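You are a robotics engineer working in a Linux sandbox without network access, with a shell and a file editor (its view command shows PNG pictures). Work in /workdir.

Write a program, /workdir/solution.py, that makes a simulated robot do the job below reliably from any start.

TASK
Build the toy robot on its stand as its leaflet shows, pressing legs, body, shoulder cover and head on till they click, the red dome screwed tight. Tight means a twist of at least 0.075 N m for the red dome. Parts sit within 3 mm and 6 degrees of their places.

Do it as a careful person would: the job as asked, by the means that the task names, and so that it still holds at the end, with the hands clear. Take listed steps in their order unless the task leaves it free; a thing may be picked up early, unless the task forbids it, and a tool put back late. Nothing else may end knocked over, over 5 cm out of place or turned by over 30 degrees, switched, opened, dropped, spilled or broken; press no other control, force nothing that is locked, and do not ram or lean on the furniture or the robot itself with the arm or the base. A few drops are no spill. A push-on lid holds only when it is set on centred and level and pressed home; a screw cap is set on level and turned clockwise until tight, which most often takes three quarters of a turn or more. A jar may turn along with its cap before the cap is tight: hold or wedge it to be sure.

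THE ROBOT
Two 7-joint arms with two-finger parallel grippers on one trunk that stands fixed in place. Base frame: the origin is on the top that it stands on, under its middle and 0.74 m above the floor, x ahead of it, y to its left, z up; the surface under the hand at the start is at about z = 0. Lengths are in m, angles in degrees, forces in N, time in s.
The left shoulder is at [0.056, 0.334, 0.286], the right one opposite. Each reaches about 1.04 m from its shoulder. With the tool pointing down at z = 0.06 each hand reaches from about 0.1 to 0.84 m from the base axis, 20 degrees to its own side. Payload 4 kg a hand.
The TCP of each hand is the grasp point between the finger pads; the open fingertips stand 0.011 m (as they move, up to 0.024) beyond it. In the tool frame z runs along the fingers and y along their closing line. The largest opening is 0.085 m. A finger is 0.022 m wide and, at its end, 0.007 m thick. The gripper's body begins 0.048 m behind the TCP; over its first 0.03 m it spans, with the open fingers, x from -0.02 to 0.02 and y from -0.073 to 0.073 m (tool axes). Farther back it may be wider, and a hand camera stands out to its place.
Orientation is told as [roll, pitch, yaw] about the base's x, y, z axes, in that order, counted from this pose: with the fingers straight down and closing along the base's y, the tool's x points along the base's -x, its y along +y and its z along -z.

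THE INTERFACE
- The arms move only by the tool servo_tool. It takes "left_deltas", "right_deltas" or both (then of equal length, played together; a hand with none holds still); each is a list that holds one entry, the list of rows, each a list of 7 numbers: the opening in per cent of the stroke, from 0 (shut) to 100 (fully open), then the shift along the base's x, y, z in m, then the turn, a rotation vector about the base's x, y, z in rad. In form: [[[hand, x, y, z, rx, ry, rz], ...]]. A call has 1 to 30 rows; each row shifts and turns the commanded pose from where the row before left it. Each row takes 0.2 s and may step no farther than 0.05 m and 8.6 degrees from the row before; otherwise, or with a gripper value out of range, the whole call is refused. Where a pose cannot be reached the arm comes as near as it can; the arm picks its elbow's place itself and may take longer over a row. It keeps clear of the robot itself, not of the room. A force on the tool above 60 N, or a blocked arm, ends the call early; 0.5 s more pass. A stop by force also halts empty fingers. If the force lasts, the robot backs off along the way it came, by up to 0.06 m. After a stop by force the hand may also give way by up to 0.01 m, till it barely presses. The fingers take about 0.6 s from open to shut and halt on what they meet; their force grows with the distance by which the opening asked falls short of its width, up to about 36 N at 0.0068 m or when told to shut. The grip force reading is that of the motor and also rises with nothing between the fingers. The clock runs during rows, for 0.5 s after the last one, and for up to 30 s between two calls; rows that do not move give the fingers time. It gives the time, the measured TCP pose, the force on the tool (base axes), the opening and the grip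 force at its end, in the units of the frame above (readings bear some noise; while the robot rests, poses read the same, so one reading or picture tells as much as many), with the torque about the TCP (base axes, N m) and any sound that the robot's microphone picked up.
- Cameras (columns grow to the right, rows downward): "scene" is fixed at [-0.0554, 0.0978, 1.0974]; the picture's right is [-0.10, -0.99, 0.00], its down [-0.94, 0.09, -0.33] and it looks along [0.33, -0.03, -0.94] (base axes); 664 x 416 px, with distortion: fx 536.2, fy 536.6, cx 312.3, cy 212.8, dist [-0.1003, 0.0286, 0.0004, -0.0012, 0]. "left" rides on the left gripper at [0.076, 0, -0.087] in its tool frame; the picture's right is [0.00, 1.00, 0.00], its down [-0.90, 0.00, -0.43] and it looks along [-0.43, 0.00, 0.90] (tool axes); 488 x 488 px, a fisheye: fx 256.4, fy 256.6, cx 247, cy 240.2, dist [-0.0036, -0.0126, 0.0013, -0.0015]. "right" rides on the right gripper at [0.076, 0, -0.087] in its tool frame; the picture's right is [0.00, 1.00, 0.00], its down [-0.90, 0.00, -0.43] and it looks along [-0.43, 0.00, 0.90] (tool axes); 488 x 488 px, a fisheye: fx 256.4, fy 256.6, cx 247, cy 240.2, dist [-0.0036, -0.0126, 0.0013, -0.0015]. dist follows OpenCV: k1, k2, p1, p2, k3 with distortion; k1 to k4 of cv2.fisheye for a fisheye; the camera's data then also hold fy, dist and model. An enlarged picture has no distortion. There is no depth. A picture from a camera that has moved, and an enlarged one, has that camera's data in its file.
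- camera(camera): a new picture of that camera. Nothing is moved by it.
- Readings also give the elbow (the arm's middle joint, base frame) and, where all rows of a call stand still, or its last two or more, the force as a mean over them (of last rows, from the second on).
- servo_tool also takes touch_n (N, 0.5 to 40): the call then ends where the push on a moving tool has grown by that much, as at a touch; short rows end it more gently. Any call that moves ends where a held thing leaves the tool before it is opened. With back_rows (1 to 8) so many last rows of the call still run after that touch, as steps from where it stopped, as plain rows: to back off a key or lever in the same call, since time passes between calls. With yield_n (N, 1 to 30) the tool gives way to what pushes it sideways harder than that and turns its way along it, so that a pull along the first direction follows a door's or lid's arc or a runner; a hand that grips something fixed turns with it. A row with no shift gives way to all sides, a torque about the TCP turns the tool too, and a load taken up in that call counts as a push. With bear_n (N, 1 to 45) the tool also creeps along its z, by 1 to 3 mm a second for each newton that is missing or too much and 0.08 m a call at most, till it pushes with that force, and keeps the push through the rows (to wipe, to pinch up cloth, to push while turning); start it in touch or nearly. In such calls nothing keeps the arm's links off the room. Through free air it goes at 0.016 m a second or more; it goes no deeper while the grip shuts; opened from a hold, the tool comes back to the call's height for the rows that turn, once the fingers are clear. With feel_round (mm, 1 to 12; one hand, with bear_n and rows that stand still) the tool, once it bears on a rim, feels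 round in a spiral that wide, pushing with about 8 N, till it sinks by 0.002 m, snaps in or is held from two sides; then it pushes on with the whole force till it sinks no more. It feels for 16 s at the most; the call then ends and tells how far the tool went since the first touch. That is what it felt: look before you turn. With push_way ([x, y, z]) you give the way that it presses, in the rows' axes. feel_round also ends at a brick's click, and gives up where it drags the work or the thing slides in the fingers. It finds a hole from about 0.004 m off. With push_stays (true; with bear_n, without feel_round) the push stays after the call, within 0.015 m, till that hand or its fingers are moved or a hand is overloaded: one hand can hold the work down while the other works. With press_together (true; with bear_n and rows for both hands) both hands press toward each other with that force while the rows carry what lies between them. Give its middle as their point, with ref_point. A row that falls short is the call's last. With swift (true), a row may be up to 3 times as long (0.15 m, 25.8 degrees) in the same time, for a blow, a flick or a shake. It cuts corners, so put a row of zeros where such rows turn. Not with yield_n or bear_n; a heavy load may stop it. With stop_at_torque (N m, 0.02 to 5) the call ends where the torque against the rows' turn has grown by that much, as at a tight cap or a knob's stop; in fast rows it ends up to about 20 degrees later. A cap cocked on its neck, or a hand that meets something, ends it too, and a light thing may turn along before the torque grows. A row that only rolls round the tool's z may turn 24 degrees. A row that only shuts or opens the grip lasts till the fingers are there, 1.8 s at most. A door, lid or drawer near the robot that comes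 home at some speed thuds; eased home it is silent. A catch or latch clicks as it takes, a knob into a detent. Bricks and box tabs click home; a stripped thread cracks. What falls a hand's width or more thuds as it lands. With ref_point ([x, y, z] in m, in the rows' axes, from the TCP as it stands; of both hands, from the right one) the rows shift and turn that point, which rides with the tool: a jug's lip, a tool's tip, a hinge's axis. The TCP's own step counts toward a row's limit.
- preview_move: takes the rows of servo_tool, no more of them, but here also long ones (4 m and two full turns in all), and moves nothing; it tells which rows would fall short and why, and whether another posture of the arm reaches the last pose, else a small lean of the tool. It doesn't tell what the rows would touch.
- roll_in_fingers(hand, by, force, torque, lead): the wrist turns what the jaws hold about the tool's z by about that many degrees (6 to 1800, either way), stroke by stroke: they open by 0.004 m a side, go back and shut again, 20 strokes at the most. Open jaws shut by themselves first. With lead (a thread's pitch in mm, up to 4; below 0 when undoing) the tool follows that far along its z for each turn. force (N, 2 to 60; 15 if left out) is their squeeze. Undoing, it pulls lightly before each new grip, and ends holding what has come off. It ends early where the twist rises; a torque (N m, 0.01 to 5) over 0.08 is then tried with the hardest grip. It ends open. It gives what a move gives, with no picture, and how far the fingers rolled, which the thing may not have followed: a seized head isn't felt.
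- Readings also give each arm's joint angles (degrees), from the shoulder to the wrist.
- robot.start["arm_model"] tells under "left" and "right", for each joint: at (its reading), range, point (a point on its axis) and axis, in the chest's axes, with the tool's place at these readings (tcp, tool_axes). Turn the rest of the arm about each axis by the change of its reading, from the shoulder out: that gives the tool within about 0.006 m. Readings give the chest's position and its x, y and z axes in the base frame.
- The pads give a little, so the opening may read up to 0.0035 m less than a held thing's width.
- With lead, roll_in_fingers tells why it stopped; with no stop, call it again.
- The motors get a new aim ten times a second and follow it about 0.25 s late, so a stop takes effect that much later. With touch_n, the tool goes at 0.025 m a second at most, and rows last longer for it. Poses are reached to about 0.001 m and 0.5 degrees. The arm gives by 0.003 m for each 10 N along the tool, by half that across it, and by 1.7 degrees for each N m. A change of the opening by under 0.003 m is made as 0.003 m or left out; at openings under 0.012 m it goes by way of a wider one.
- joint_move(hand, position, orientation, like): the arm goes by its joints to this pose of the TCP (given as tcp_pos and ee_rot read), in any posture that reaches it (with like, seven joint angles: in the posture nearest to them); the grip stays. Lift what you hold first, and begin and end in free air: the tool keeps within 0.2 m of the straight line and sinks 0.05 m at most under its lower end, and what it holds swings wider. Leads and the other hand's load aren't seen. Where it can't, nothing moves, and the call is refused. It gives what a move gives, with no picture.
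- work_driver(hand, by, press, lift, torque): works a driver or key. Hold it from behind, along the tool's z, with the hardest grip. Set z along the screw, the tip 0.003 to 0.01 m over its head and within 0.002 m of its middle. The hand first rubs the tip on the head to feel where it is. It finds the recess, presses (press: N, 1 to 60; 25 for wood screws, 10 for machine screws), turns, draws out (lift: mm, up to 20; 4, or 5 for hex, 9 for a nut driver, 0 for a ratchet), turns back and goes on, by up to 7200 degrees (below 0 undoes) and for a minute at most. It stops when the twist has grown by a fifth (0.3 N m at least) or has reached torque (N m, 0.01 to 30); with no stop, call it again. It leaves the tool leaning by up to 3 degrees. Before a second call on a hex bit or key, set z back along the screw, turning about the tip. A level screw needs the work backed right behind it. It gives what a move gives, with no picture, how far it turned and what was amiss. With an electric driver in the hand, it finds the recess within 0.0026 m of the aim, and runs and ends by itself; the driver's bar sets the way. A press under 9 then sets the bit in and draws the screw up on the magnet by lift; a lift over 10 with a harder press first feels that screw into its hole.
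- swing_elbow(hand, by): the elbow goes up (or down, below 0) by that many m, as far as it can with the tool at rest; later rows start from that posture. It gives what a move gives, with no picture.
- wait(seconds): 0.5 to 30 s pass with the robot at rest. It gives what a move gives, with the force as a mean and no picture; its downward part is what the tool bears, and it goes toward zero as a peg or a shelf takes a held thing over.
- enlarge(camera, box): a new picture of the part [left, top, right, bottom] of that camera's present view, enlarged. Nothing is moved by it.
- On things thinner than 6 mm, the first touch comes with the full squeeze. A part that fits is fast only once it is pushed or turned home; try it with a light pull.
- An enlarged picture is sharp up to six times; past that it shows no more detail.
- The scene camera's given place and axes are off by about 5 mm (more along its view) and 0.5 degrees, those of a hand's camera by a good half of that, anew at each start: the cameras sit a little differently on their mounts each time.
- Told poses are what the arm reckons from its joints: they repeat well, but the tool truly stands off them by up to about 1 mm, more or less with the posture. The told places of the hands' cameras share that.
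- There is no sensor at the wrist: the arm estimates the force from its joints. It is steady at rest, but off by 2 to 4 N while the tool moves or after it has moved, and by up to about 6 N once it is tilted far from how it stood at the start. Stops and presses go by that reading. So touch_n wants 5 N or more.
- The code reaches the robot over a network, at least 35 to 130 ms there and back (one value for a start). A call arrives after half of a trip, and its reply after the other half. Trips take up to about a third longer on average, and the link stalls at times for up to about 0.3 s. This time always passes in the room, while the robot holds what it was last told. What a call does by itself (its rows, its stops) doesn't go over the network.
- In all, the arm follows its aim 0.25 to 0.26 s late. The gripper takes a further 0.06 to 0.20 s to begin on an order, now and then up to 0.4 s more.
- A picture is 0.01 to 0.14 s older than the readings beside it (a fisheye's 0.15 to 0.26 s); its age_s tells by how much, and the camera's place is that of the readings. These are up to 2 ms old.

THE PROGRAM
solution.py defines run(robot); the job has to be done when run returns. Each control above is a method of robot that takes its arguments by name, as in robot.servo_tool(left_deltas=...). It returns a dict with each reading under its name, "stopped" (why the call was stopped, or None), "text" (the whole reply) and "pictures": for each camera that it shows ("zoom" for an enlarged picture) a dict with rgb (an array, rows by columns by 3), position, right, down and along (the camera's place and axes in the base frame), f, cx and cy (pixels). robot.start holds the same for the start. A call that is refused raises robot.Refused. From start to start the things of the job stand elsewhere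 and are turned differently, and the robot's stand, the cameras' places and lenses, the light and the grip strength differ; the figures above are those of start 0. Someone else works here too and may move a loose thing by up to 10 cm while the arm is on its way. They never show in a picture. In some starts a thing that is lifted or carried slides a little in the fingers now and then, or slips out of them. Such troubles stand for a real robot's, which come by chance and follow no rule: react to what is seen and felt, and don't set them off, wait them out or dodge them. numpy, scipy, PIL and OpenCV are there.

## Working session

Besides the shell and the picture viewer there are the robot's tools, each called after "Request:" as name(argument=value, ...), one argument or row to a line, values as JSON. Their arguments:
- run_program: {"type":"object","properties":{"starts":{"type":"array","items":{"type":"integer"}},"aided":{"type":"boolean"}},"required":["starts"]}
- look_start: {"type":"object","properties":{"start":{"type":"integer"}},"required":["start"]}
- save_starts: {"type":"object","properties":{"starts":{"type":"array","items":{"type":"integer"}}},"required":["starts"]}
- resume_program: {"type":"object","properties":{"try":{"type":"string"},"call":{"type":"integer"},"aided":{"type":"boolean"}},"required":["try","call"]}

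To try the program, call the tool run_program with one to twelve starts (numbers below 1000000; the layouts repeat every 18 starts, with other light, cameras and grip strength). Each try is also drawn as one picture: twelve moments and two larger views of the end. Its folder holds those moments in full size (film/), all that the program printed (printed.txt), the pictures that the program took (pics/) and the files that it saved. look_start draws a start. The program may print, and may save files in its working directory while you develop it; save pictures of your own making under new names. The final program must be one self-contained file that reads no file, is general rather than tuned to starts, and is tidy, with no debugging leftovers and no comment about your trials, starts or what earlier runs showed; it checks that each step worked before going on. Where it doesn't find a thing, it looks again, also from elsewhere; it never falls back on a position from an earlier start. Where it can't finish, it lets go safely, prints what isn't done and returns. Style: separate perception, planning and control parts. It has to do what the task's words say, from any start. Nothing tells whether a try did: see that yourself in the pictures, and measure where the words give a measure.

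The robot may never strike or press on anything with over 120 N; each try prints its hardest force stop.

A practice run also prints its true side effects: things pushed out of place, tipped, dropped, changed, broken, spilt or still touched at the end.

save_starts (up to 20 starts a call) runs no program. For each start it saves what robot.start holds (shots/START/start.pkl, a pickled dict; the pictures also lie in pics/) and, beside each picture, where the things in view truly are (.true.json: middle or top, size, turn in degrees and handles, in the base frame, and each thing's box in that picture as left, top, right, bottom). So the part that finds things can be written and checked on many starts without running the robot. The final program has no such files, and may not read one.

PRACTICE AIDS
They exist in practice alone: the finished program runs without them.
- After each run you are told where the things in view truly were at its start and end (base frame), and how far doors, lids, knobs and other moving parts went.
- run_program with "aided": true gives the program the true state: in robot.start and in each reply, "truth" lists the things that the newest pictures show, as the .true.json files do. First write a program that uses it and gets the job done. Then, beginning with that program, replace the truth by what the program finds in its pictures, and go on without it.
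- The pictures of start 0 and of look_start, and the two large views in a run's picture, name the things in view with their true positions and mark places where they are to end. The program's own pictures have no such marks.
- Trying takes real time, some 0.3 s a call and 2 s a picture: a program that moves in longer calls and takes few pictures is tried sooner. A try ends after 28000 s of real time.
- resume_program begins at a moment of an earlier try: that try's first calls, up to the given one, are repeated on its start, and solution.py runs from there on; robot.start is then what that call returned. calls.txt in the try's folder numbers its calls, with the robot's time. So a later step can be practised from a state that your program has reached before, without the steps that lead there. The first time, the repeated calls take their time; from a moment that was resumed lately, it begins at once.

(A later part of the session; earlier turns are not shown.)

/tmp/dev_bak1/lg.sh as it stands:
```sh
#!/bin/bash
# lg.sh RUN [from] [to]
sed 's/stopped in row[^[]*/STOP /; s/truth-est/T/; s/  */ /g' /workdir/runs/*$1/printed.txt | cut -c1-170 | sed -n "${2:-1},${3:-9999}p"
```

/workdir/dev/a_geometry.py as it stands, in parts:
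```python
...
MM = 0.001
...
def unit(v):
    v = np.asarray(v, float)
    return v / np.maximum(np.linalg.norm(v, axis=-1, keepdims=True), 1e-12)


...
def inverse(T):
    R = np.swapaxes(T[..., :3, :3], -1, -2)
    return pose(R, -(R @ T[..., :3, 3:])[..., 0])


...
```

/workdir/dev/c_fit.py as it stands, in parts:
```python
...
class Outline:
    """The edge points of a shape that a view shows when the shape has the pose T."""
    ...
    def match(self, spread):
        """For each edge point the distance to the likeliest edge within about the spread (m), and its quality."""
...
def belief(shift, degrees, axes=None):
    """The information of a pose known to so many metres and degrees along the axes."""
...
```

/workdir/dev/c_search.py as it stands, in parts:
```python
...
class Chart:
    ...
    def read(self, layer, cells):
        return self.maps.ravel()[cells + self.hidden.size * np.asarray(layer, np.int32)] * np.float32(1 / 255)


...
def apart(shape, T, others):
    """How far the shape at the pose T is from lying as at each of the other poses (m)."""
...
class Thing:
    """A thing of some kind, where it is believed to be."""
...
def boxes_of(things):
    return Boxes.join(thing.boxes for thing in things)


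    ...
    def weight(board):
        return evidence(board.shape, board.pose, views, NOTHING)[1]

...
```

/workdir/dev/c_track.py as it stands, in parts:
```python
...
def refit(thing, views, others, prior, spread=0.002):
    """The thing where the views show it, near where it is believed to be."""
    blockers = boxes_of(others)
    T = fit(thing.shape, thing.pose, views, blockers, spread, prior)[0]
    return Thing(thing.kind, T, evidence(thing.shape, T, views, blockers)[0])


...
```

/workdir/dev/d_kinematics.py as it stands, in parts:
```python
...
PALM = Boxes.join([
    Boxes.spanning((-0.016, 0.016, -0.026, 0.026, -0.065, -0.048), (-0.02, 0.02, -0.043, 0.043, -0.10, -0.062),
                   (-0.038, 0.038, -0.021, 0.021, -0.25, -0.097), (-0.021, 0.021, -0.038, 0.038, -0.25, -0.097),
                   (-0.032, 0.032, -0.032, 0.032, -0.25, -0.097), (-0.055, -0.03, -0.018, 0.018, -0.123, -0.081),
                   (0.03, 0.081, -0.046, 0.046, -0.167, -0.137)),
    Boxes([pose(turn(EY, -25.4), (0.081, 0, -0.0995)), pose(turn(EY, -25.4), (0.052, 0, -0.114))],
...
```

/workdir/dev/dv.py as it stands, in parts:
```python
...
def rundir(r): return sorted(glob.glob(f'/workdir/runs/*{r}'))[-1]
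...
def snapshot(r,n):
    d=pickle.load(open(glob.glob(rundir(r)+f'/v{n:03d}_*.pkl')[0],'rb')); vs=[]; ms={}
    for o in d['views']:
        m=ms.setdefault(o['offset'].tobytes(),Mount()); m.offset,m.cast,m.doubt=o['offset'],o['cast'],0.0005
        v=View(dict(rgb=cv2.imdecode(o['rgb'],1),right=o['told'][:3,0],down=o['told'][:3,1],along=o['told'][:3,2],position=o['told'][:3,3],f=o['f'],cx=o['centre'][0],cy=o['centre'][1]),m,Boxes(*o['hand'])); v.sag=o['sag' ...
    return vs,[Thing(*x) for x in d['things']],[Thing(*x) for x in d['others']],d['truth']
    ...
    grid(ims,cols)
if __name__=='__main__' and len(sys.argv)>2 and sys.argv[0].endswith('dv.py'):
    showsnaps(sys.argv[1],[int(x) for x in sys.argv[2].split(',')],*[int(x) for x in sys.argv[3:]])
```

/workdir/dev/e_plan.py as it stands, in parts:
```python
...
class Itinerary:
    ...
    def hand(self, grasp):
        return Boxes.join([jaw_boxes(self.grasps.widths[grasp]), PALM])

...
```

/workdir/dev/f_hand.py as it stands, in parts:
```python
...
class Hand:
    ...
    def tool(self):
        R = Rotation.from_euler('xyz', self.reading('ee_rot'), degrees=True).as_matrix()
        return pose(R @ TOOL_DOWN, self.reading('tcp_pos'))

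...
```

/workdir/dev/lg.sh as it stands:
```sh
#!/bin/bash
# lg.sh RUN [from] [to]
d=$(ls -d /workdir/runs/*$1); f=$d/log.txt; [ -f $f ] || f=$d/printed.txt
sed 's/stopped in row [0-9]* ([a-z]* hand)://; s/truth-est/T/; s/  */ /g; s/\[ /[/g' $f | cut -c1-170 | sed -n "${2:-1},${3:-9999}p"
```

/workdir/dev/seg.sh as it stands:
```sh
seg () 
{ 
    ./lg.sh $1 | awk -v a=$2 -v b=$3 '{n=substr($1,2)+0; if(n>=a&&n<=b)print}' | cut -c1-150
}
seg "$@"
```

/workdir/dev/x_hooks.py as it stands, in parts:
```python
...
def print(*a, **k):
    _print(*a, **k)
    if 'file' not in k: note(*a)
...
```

```bash
cd /workdir/dev && ./seg.sh 028_start32 675 775; grep -n "" ../runs/028_start32/calls.txt | sed -n '752,764p' | cut -c1-200; ./seg.sh 028_start26 443 483; ./seg.sh 028_start26 725 753; sed -n 1,75p b_shapes.py
```

```text
[675 1023s] ===== panel cpu 113
[683 1039s] examine panel 74 2 [-0.25 -0.01 -0.41] [-0.24 0.18 -0.46] share 0.71 T [0.17 0.34 0.41] tilt 90 yaw 30.0
[700 1073s] take panel 75 3 [1.29 -1.18 0.33] [-0.23 -0.19 0.19] share 0.69 T [-1.11 1.52 0.08] tilt 90 yaw 30.0 left tilt 45 w 44
[705 1080s] gripped 0.0441 0.044 [-0.3 -0.1 -0.48] [-0.32 -0.22 -0.14]
[708 1083s] hold panel 76 [0.03 0.78 0.05] [0.09 -0.32 0.11] share 0.67 T [-0.57 1.83 -0.47] tilt 90 yaw 29.0
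[710 1092s] placing body [222.55 -26.35 104.85] drop 20 tilt 45
[712 1093s] hold panel 77 [-0.72 -0.35 -0.49] [-0.07 -1.84 -0.05] share 0.63 T [-0.4 -1.28 -2.59] tilt 0 yaw -23.0
[720 1101s] host body 78 2 [1.12 0.67 -0.56] [-0.09 -0.07 0.15] share 0.60 T [-1.62 0.04 -0.26] tilt 0 yaw -23.0
[723 1104s] hold panel 79 [-2.66 -0.29 11.29] [-0.03 9.96 0.03] share 0.77 T [1.57 5.39 6.59] tilt 2 yaw -23.0
[723 1104s] setback the panel slid in the fingers
[726 1109s] placing body [223.72 -25.69 104.31] drop 20 tilt 37
[728 1110s] hold panel 80 [-0.23 -0.11 -0.16] [-0.05 0.02 0.08] share 0.78 T [0.9 3.76 7.56] tilt 8 yaw -23.0
[736 1118s] host body 81 2 [-0.26 -0.09 -0.07] [0.1 -0.07 -0.02] share 0.70 T [-1.36 0.12 -0.19] tilt 0 yaw -23.0
[746 1129s] host body 82 2 [0.08 -0.12 -0. ] [-0.06 -0.02 -0. ] share 0.70 T [-0.45 0.25 -0.19] tilt 0 yaw -23.0
[756 1140s] host body 83 2 [0.2 0.07 0.43] [-0.09 -0.11 -0.05] share 0.71 T [-1.64 0.18 -0.62] tilt 0 yaw -23.0
[759 1143s] hold panel 84 [0.32 -0.12 0.21] [-0.02 -0.02 0.03] share 0.77 T [0.4 3.49 7.94] tilt 8 yaw -24.0
[759 1143s] host body 85 3 [-0.12 0. -0.11] [0.1 0.32 -0.04] share 0.60 T [-1.53 -0.82 -0.51] tilt 1 yaw -23.0
[763 1149s] probe [-0. -0.] [0.91 0.41 19.5 ] entry 28.0 shown 0.23
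[764 1150s] SOUND thud, thud
[775 1161s] seated panel 86 3 [-0.29 2.99 2.27] [-0.03 1.16 -0. ] share 0.10 T [-263.72 -190.92 -122.82] tilt 90 yaw 105.0
[775 1161s] Setback: the panel does not sit in its place
[775 1161s] ===== panel cpu 124
752:752 1136.4 s servo_tool
753:753 1137.8 s servo_tool
754:754 1138.8 s wait
755:755 1138.9 s enlarge
756:756 1140.3 s servo_tool
757:757 1142.2 s servo_tool
758:758 1143.3 s wait
759:759 1143.3 s enlarge
760:760 1144.5 s servo_tool
761:761 1145.5 s servo_tool
762:762 1147.6 s servo_tool
763:763 1149.4 s servo_tool
764:764 1150.4 s servo_tool
[443 661s] seated leg 32 3 [-0.34 0.29 0.25] [-0.08 0.49 -0.47] share 0.75 T [0.31 -0.1 -0.31] tilt 0 yaw 11.0
[443 661s] ===== leg cpu 98
[451 679s] examine leg 33 2 [0.24 -0.57 -0.05] [133.65 119.54 -0.11] share 0.67 T [0.06 0.1 0.06] tilt 90 yaw 39.0
[463 697s] take leg 34 3 [-0.5 -0.28 0.27] [0.64 0.63 0.11] share 0.75 T [0.56 0.38 -0.21] tilt 90 yaw 39.0 left tilt 30 w 22
[468 704s] gripped 0.0213 0.022 [0.36 0.32 0.33] [0.15 0.03 -0.18]
[471 708s] hold leg 35 [0.11 -0.49 0.06] [-0.04 -0.34 0.19] share 0.74 T [0.46 -0.31 -0.81] tilt 90 yaw -36.0
[471 708s] REFUSED [-85. 24. -12. 132. -98. 11. 129.] [-69. -1. 7. 107. -21. 51. 44.] [0.25 0.72 0.35] it found no way there; nothing moved
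[471 708s] REFUSED [-85. 24. -12. 132. -98. 11. 129.] [-69. -1. 7. 107. -21. 51. 44.] [0.25 0.72 0.35] it found no way there; nothing moved
[471 708s] REFUSED [-85. 24. -12. 132. -98. 11. 129.] [-69. -1. 7. 107. -21. 51. 44.] [0.25 0.72 0.35] it found no way there; nothing moved
[471 708s] REFUSED [-85. 24. -12. 132. -98. 11. 129.] [-69. -1. 7. 107. -21. 51. 44.] [0.25 0.72 0.35] it found no way there; nothing moved
[474 717s] placing table [236.39 949.17 11. ] drop 0 tilt 30
[476 718s] hold leg 36 [-0.17 -0.35 -0.09] [0.11 -2.18 -0.16] share 0.70 T [1.47 0.23 -1.09] tilt 87 yaw 27.0
[479 721s] hold leg 37 [0.01 0.43 0.03] [0.06 -0.78 -0.04] share 0.74 T [0.53 0.05 -1.76] tilt 89 yaw 31.0
[481 725s] put down [0.42 0.45 1.23] [-0.4 -0.8 1. ]
[483 728s] Setback: the leg cannot be put anywhere
[483 728s] ===== leg cpu 105
[725 1096s] seated battery 71 3 [0.01 -0.33 -0.16] [0.7 1.12 0.2 ] share 0.75 T [1.07 -0.52 -0.92] tilt 0 yaw -111.0
[725 1096s] ===== battery cpu 138
[733 1115s] examine battery 72 2 [0.02 -1.03 -0.9 ] [0.29 0.59 -157.38] share 0.72 T [0.97 0.05 0.09] tilt 0 yaw -29.0
[744 1129s] take battery 73 3 [-0. 0.11 0.88] [-0.17 0.08 0.15] share 0.67 T [0.97 -0.06 -0.79] tilt 0 yaw -29.0 left tilt 0 w 14
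[749 1136s] gripped 0.014 0.014 [-0.14 -0.11 -0.03] [-0.25 -0.13 0.57]
[752 1139s] hold battery 74 [-0.17 0.03 -0.11] [0.99 -0.35 0.01] share 0.69 T [0.12 -0.15 -0.79] tilt 1 yaw -29.0
[753 1147s] SOUND thud
[753 1147s] STOPPED stopped (left hand): the held thing left the tool; the commanded pose is now the measured one 0.0
[753 1147s] Setback: the battery slipped out of the fingers
[753 1147s] ===== battery cpu 143


# ======================================================================================================================
# The toy's parts: x runs across the toy, its front faces -y, z is up; the drawings are in millimetres
# ======================================================================================================================

RED, BLUE, YELLOW, GREEN, GREY, DARK, WOOD, ANY, CLOTH = range(9)
SLABS = unit([(1, 0, 0), (0, 1, 0), (0, 0, 1), (1, 1, 0), (1, -1, 0)])


class Piece:
    """A block or an upright cylinder with rounded edges, or the outline of a hole or print on a face."""

    def __init__(self, x, y, z, colour, bevel=0.0, circular=False, face=None):
        spans = np.array([v if np.ndim(v) else (-v / 2, v / 2) for v in (x, y, z)], float) * MM
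        self.centre, self.half = spans.mean(1), np.abs(spans[:, 1] - spans[:, 0]) / 2
        self.colour, self.bevel, self.circular = colour, bevel * MM, circular
        self.face = None if face is None else np.array(face, float)

    def edges(self, step):
        """Rows of: place, tangent, the two normals, the rounding's radius and whether a crease shows."""
        c, h, rows = self.centre, self.half, []
        normal = 2 if self.face is None else int(np.argmax(np.abs(self.face)))
        eye, r = np.eye(3), self.bevel
        if self.circular:
            u, v = (normal + 1) % 3, (normal + 2) % 3
            for a in np.linspace(0, 2 * np.pi, max(int(2 * np.pi * h[u] / step), 12), endpoint=False):
                out, along = np.cos(a) * eye[u] + np.sin(a) * eye[v], np.cos(a) * eye[v] - np.sin(a) * eye[u]
                if self.face is not None:
                    rows.append((c + out * h[u], along, self.face, -out, 0.0, True))
                    continue
                for s, bevel in ((1, r), (-1, min(r, 0.5 * MM))):
                    rows.append((c + out * (h[0] - bevel) + s * EZ * (h[2] - bevel), along, s * EZ, out, bevel,
                                 bevel < 2 * MM))
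        for axis in range(3):
            u, v = (axis + 1) % 3, (axis + 2) % 3
            length = h[axis] - max(r, 0.3 * MM)
            count = max(int(round(2 * length / step)), 1)
            places = c + ((np.arange(count) + 0.5) * 2 / count - 1)[:, None] * length * eye[axis]
            for su, sv in itertools.product((-1, 1), repeat=2):
                a, b = su * eye[u], sv * eye[v]
                if self.face is not None:
                    if not self.circular and axis != normal and (a + b) @ self.face > 0:
                        out = a + b - self.face
                        rows += [(p + out * h, eye[axis], self.face, -out, 0.0, True) for p in places]
                elif not self.circular:
                    rows += [(p + a * (h[u] - r) + b * (h[v] - r), eye[axis], a, b, r, True) for p in places]
                elif axis == 2 and length > 0:
                    rows += [(p, EZ, a, b, h[0], False) for p in places]
        return rows

    def patches(self, step):
        """Rows of points on the surface with their normals."""
        rows, eye = [], np.eye(3)
        for axis, s in itertools.product(range(3), (-1, 1)):
            if self.face is not None and self.face[axis] != s:
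                continue
            u, v = (axis + 1) % 3, (axis + 2) % 3
            counts = [max(int(round(2 * self.half[k] / step)), 1) for k in (u, v)]
            for a, b in itertools.product(*[((np.arange(n) + 0.5) * 2 / n - 1) * 0.85 for n in counts]):
                p, n = s * eye[axis] + a * eye[u] + b * eye[v], s * eye[axis]
                if self.circular and self.face is None and axis < 2:
                    n = unit(p * (1, 1, 0))
                    p = n + p * EZ
                elif self.circular and np.hypot(a, b) > 0.8:
                    continue
                rows.append((self.centre + p * (self.half - self.bevel) + n * self.bevel, n))
        return rows

    def extents(self):
        diagonal = self.half[0] if self.circular else self.half[:2].sum() / np.sqrt(2) - 0.41 * self.bevel
        return np.r_[self.half, diagonal, diagonal]


def block(x, y, z, colour, bevel=0.5):
```

```bash
cd /workdir/dev && python3 dv.py 028_start32 76,77,79,80 4 400; sed -n 75,156p b_shapes.py
```

```text
def block(x, y, z, colour, bevel=0.5):
    return Piece(x, y, z, colour, bevel)


def post(diameter, z, colour, bevel=0.3, x=0.0, y=0.0):
    return Piece((x - diameter / 2, x + diameter / 2), (y - diameter / 2, y + diameter / 2), z, colour, bevel, True)


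def mark(face, x, y, z, colour=ANY, circular=False):
    return Piece(x, y, z, colour, 0.0, circular, face)


def around(middle, size):
    return middle - size / 2, middle + size / 2


class Shape:
    """What a thing looks like and what room it takes; so many turns about z leave it alike, 0 if it is round."""

    def __init__(self, *pieces, step=2.0, turns=1, reversible=False):
        self.pieces, self.turns, self.reversible = pieces, turns, reversible
        solids = [p for p in pieces if p.face is None]
        self.boxes = Boxes(pose(p=[p.centre for p in solids]), [p.half for p in solids])
        corners = self.boxes.corners()
        self.low, self.high, self.hull = corners.min(0), corners.max(0), corners[ConvexHull(corners).vertices]
        self.middle, self.size = (self.low + self.high) / 2, np.linalg.norm(self.high - self.low)
        self.weight = np.average(self.boxes.frames[:, :3, 3], 0, self.boxes.halves.prod(1))
        self.slab_middles = np.array([SLABS @ p.centre for p in solids])
        self.slab_halves = np.array([p.extents() for p in solids])
        self.step = step * MM
        owners = [solids.index(p) if p.face is None else -1 for p in pieces]
        self.edges = self.sample_edges(owners)
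        self.patches = self.sample_patches(owners)

    def inside(self, points, owner):
        within = (np.abs((points @ SLABS.T)[:, None] - self.slab_middles) < self.slab_halves).all(2)
        return (within & (np.arange(within.shape[1]) != owner[:, None])).any(1)

    def sample_edges(self, owners):
        rows = [row + (owner, k, piece.colour) for k, (piece, owner) in enumerate(zip(self.pieces, owners))
                for row in piece.edges(self.step)]
        names = 'place', 'tangent', 'first', 'second', 'radius', 'crease', 'owner', 'piece', 'colour'
        e = {name: np.array(column) for name, column in zip(names, zip(*rows))}
        corner = e['place'] + e['radius'][:, None] * (e['first'] + e['second'])
        buried = [self.inside(corner + 0.15 * MM * e[a] - (e['radius'][:, None] + 0.15 * MM) * e[b], e['owner'])
                  for a, b in (('first', 'second'), ('second', 'first'))]
        keep = ~(buried[0] & buried[1]) | (e['owner'] < 0)
        return {name: column[keep] for name, column in e.items()}

    def sample_patches(self, owners):
        rows = [row + (owner, piece.colour) for piece, owner in zip(self.pieces, owners)
                for row in piece.patches(2.5 * self.step)]
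        p = {name: np.array(column) for name, column in zip(('place', 'normal', 'owner', 'colour'), zip(*rows))}
        keep = ~self.inside(p['place'] + 0.3 * MM * p['normal'], p['owner']) & (p['colour'] != ANY)
        for piece in self.pieces:
            if piece.face is not None:
                keep &= ~((np.abs(p['place'] - piece.centre) < piece.half + 0.5 * MM).all(1) & (p['owner'] >= 0))
        return {name: column[keep] for name, column in p.items()}

    def silhouette(self, eye):
        """The edge points that an eye sees: their numbers, their places, and the way out where they lie on a rim."""
        e = self.edges
        sight = unit(eye - e['place'])
        first, second = (e['first'] * sight).sum(1), (e['second'] * sight).sum(1)
        printed, rim = e['owner'] < 0, first * second < 0
        keep = np.where(printed, first > 0.2, rim | (e['crease'] & (first > 0.08) & (second > 0.08)))
        out = np.where(rim[:, None], np.abs(second)[:, None] * e['first'] + np.abs(first)[:, None] * e['second'],
                       e['first'] + e['second'])
        out = np.where(printed[:, None], e['first'], unit(out))
        places = e['place'] + e['radius'][:, None] * out
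        index = np.nonzero(keep)[0]
        index = index[~self.hides(places[index] + 0.4 * MM * out[index], e['owner'][index], eye)]
        return index, places[index], (out * (rim & ~printed)[:, None])[index]

    def facing(self, eye):
        """The numbers of the surface patches that an eye sees, and how squarely it sees them."""
        p = self.patches
        square = (unit(eye - p['place']) * p['normal']).sum(1)
        index = np.nonzero(square > 0.15)[0]
        index = index[~self.hides(p['place'][index] + 0.4 * MM * p['normal'][index], p['owner'][index], eye)]
        return index, square[index]
```

View /workdir/pics/m.png

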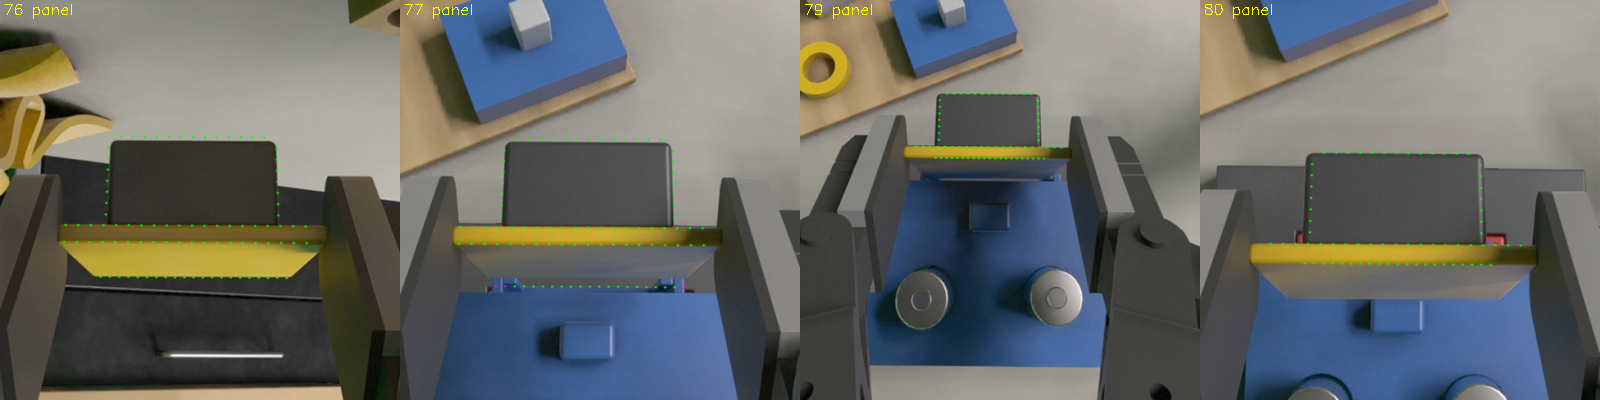

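```bash
cd /workdir/dev && cat > t_hold.py <<'E'
exec(open('/workdir/dev/dv.py').read().split("if __na"+"me__")[0])
def tool_of(v): return v.hand.frames[-1]@inverse(PALM.frames[1])
def edges(t,v,others):
    o=Outline(t.shape,t.pose,v,boxes_of(others)); return ((o.match(0.0005)[1]@o.weight) if len(o)>3 else 0),o.weight.sum()
def series(run):
    cur=[]
    for f in sorted(glob.glob(run+'/v*_*.pkl')):
        n,tag=int(f.split('/')[-1][1:4]),f.split('_')[-1][:-4]
        if tag=='take':
            if cur: yield cur
            cur=[]
        if tag=='hold': cur.append(n)
    if cur: yield cur
def terr(t,truth):
    c=[x for x in truth if t.kind in x['name']]
    return min((np.array(x['centre'])-t.middle for x in c),key=np.linalg.norm)*1000 if c else np.full(3,np.nan)
if __name__=='__main__':
  for run in sys.argv[1:]:
    for ns in series(rundir(run)):
        hold=None; out=[]; flag=False
        for n in ns:
            (v,),(t,),others,truth=snapshot(run,n); tool=tool_of(v)
            if hold is None: hold=inverse(t.pose)@tool; e0=terr(t,truth)@tool[:3,:3]
            t=Thing(t.kind,tool@inverse(hold)); axes=tool[:3,:3]
            prior,sight=belief(0.001,(0.7,2.0,0.7),axes),unit(t.middle-v.eye); prior[:3,:3]+=np.outer(sight,sight)/(0.05*MM)**2
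            f=refit(t,[v],others,prior); a,b=edges(f,v,others); e=terr(t,truth)@axes-e0
            moved=np.linalg.norm(e[[0,2]])>2.2; d=apart(t.shape,f.pose,t.pose)*1000
            out.append(f'{n}:{a/(b+8):.2f}/{b:.0f}'+(f'd{d:.1f}' if d>2 else '')+(f' TRUE{e.round(0)}' if moved else '')); flag|=moved or a/(b+8)<.45 or d>2.5
        if flag: print(run[-6:],t.kind,*out[:7])
E
(python3 t_hold.py 026_start1 026_start2 026_start3 028_start26 > /tmp/a.txt & python3 t_hold.py 026_start4 026_start5 026_start6 028_start32 >/tmp/b.txt; wait); cat /tmp/a.txt /tmp/b.txt | cut -c1-200
```

```text
start2 leg 46:0.72/131 47:0.78/129 49:0.49/53 50:0.78/129 52:0.60/71 54:0.44/56 56:0.48/56
start2 panel 154:0.80/102 155:0.76/104 157:0.74/104d2.6 159:0.74/103d2.5 161:0.74/104d2.7 163:0.74/103d2.4 165:0.74/104d2.4
start2 arm 262:0.62/81 263:0.60/93d2.3 265:0.58/94d2.0 267:0.58/104d3.4 269:0.58/93d2.4 271:0.59/101d2.7 273:0.59/100d3.3
start3 foot 13:0.73/157 14:0.78/156 16:0.70/160 18:0.70/160 TRUE[1. 0. 2.] 20:0.70/159
start4 arm 115:0.60/131 116:0.56/125d2.6 118:0.56/127d2.3 120:0.53/126d3.0
start4 dome 163:0.65/46 164:0.58/45d2.2 166:0.57/47d2.5
start4 antenna 179:0.52/32 180:0.57/33 182:0.39/38d2.3
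start6 panel 84:0.69/55 85:0.52/56d2.6 86:0.61/56d2.0 87:0.52/39
```

```bash
cd /workdir && ls runs/028_start32/film | head -20; python3 -c "
import cv2,glob
f=sorted(glob.glob('runs/028_start32/film/*'))
im=cv2.imread('runs/028_start32/film.png'); print(im.shape); h=im.shape[0]
cv2.imwrite('pics/m.png',cv2.resize(im[int(h*0.55):],None,fx=0.8,fy=0.8,interpolation=cv2.INTER_AREA))"
```

```text
00_0s.png
01_113s.png
02_284s.png
03_663s.png
04_1129s.png
05_1559s.png
06_2133s.png
07_2917s.png
08_3789s.png
09_4654s.png
10_5437s.png
11_5918s.png
(1000, 1280, 3)
```

View /workdir/pics/m.png

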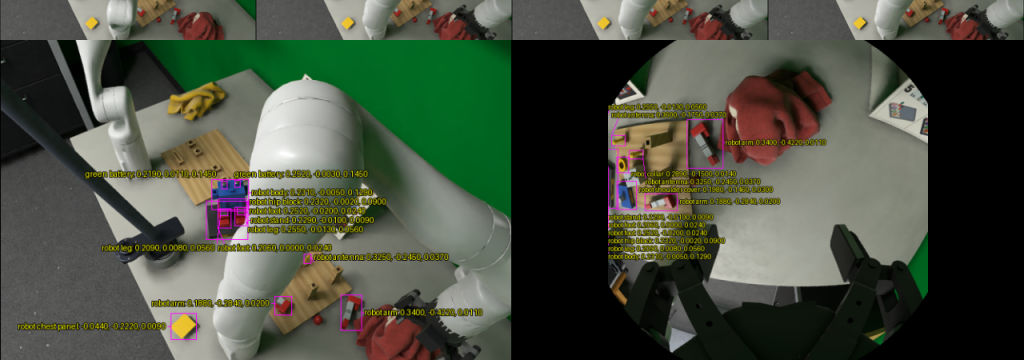

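```bash
cd /workdir/dev && sed -n '/^class Router/,$p' d_kinematics.py; grep -n "def postures" -A32 d_kinematics.py | grep -n -i "awk" ; grep -h "REFUSED\|POSTURE" ../runs/02[68]*/log.txt | cut -d']' -f2- | sed 's/  */ /g' | sort | uniq -c | sort -rn | cut -c1-190 | head -16
```

```text
class Router:
    """Finds ways in joint space on which the arm, the hand and its load keep clear."""

    def __init__(self, chain, obstacles, hand, ends, seed=0):
        self.chain, self.obstacles, self.hand = chain, obstacles, hand
        self.ends, self.end_gaps = np.array(ends), chain.room(np.array(ends), obstacles, hand)
        self.random = np.random.default_rng(seed)

    def clear(self, q):
        """Two and a half centimetres are kept, less only close to an end of the way that has less."""
        away = np.linalg.norm(q[:, None] - self.ends, axis=-1)
        wanted = np.minimum((np.minimum(self.end_gaps, 0.015) - 0.003 + 0.04 * away).min(1), 0.025)
        return self.chain.room(q, self.obstacles, self.hand) > wanted

    def passable(self, a, b):
        q = np.linspace(a, b, int(np.linalg.norm(b - a) / 0.04) + 3)
        return self.clear(q[::5]).all() and self.clear(q).all()

    def raised(self, q):
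        """Postures near q with the tool higher up."""
        tool, found = self.chain.forward(q[None])[2][0], []
        for way in (EZ, unit(EZ - 0.5 * EX), unit(EZ - tool[:3, 2])):
            steps = [q]
            for height in np.arange(0.03, 0.25, 0.03):
                step = self.chain.follow(steps[-1], [shifted(tool, way * height)])
                if step is None:
                    break
                steps.append(step[-1])
            found += steps[2::3]
        return [v for v in found if self.passable(q, v)][:5]

    def route(self, roundabout=False):
        """The postures to pass, from after the first end to the last; None if no way is found."""
        start, goal = self.ends
        if not roundabout and self.passable(start, goal):
            return [goal]
        firsts, lasts = [[]] + [[v] for v in self.raised(start)], [[]] + [[v] for v in self.raised(goal)]
        ways = sorted(([start] + a + b + [goal] for a in firsts for b in lasts if a or b), key=self.length)
        for way in [] if roundabout else ways:
            if all(self.passable(a, b) for a, b in zip(way[:3], way[1:])):
                return way[1:]
        return self.search([[start] + a for a in firsts], [[goal] + b for b in lasts], roundabout)

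    @staticmethod
    def length(way):
        return np.abs(np.diff(way, axis=0)).max(1).sum() + 0.3 * len(way)

    def waypoints(self, count=150):
        """Easy postures with the tool high over the table and pointing nearly down."""
        places = self.chain.forward(self.ends)[2][:, :3, 3]
        low, high = (0.15, places[:, 1].min() - 0.1, 0.2), (0.45, places[:, 1].max() + 0.1, 0.45)
        R = turn(EZ, self.random.uniform(0, 360, count)) @ rot(self.random.normal(size=(count, 3)) * 0.25) @ TOOL_DOWN
        _, q, awkward = self.chain.postures(pose(R, self.random.uniform(low, high, (count, 3))), 10.0)
        q = q[awkward < 0.6]
        return q[self.clear(q)]

    def search(self, from_start, from_goal, roundabout):
        """Grows a tree of ways from each end through easy postures until the two meet."""
        for q in sorted(self.waypoints(), key=lambda q: self.length([self.ends[0], q, self.ends[1]]))[:60]:
            links = []
            for tree in (from_start, from_goal):
                nearest = sorted(tree, key=lambda way: np.linalg.norm(way[-1] - q))[:3]
                links.append(next((way + [q] for way in nearest if self.passable(way[-1], q)), None))
                tree += links[-1:] if links[-1] else []
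            if all(links):
                way = links[0] + links[1][-2::-1]
                return (way if roundabout else self.shorten(way))[1:]
        return None

    def shorten(self, way):
        k = 1
        while k < len(way) - 1:
            if self.passable(way[k - 1], way[k + 1]):
                del way[k]
            else:
                k += 1
        return way

    def pieces(self, a, b):
        """Splits a move by the joints so that the tool stays near the straight line of each piece."""
        places = self.chain.forward(np.linspace(a, b, 21))[2][:, :3, 3]
        stray = np.linalg.norm(places - np.linspace(places[0], places[-1], 21), axis=1).max()
        if stray < 0.12 and places[:, 2].min() > places[[0, -1], 2].min() - 0.03:
            return [b]
        return self.pieces(a, (a + b) / 2) + self.pieces((a + b) / 2, b)
2:111-        """Elbow-up postures for tool poses (n, 4, 4): the index of the pose, the posture and its awkwardness."""
25:134-        awkward = (np.abs(self.SWIVELS[swivel]) + 0.06 * np.maximum(20 - self.slack(q), 0)
27:136-        return index[keep], q[keep], awkward[keep]
     10  POSTURE OFF [ 8. 1. 27. 115. -3. 58. 20.] [-18. 1. 0. 114. -3. 58. 19.]
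      8  POSTURE OFF [ 6. 1. 25. 114. -3. 58. 20.] [-18. 1. 0. 114. -3. 58. 19.]
      7  POSTURE OFF [ 6. 1. 25. 115. -3. 58. 20.] [-18. 1. 0. 114. -3. 58. 19.]
      6  POSTURE OFF [ 7. 1. 26. 115. -3. 58. 20.] [-18. 1. 0. 114. -3. 58. 19.]
      5  POSTURE OFF [ 5. 1. 24. 114. -3. 58. 20.] [-18. 1. 0. 114. -3. 58. 19.]
      4  REFUSED [-85. 24. -12. 132. -98. 11. 129.] [-69. -1. 7. 107. -21. 51. 44.] [0.25 0.72 0.35] it found no way there; nothing moved
      4  POSTURE OFF [ 8. 1. 26. 115. -3. 58. 20.] [-18. 1. 0. 114. -3. 58. 19.]
      4  POSTURE OFF [ 7. 1. 26. 114. -3. 58. 20.] [-18. 1. 0. 114. -3. 58. 19.]
      4  POSTURE OFF [ 6. 1. 24. 115. -3. 58. 20.] [-18. 1. 0. 114. -3. 58. 19.]
      4  POSTURE OFF [ 3. 1. 22. 114. -3. 58. 20.] [-18. 1. 0. 114. -3. 58. 19.]
      4  POSTURE OFF [ 10. 1. 29. 115. -3. 58. 20.] [-18. 1. 0. 114. -3. 58. 19.]
      2  REFUSED [ 62. 57. -19. 84. 135. 30. -132.] [ 43. 16. -35. 131. 69. 14. 109.] [0.2 0.07 0.17] it found no way there; nothing moved
      2  POSTURE OFF [ 9. 1. 28. 114. -3. 58. 20.] [-18. 1. 0. 114. -3. 58. 19.]
      2  POSTURE OFF [ 8. 1. 26. 114. -3. 58. 20.] [-18. 1. 0. 114. -3. 58. 19.]
      2  POSTURE OFF [ 7. 1. 25. 114. -3. 58. 20.] [-18. 1. 0. 114. -3. 58. 19.]
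      2  POSTURE OFF [ 6. 1. 24. 114. -3. 58. 20.] [-18. 1. 0. 114. -3. 58. 19.]
```

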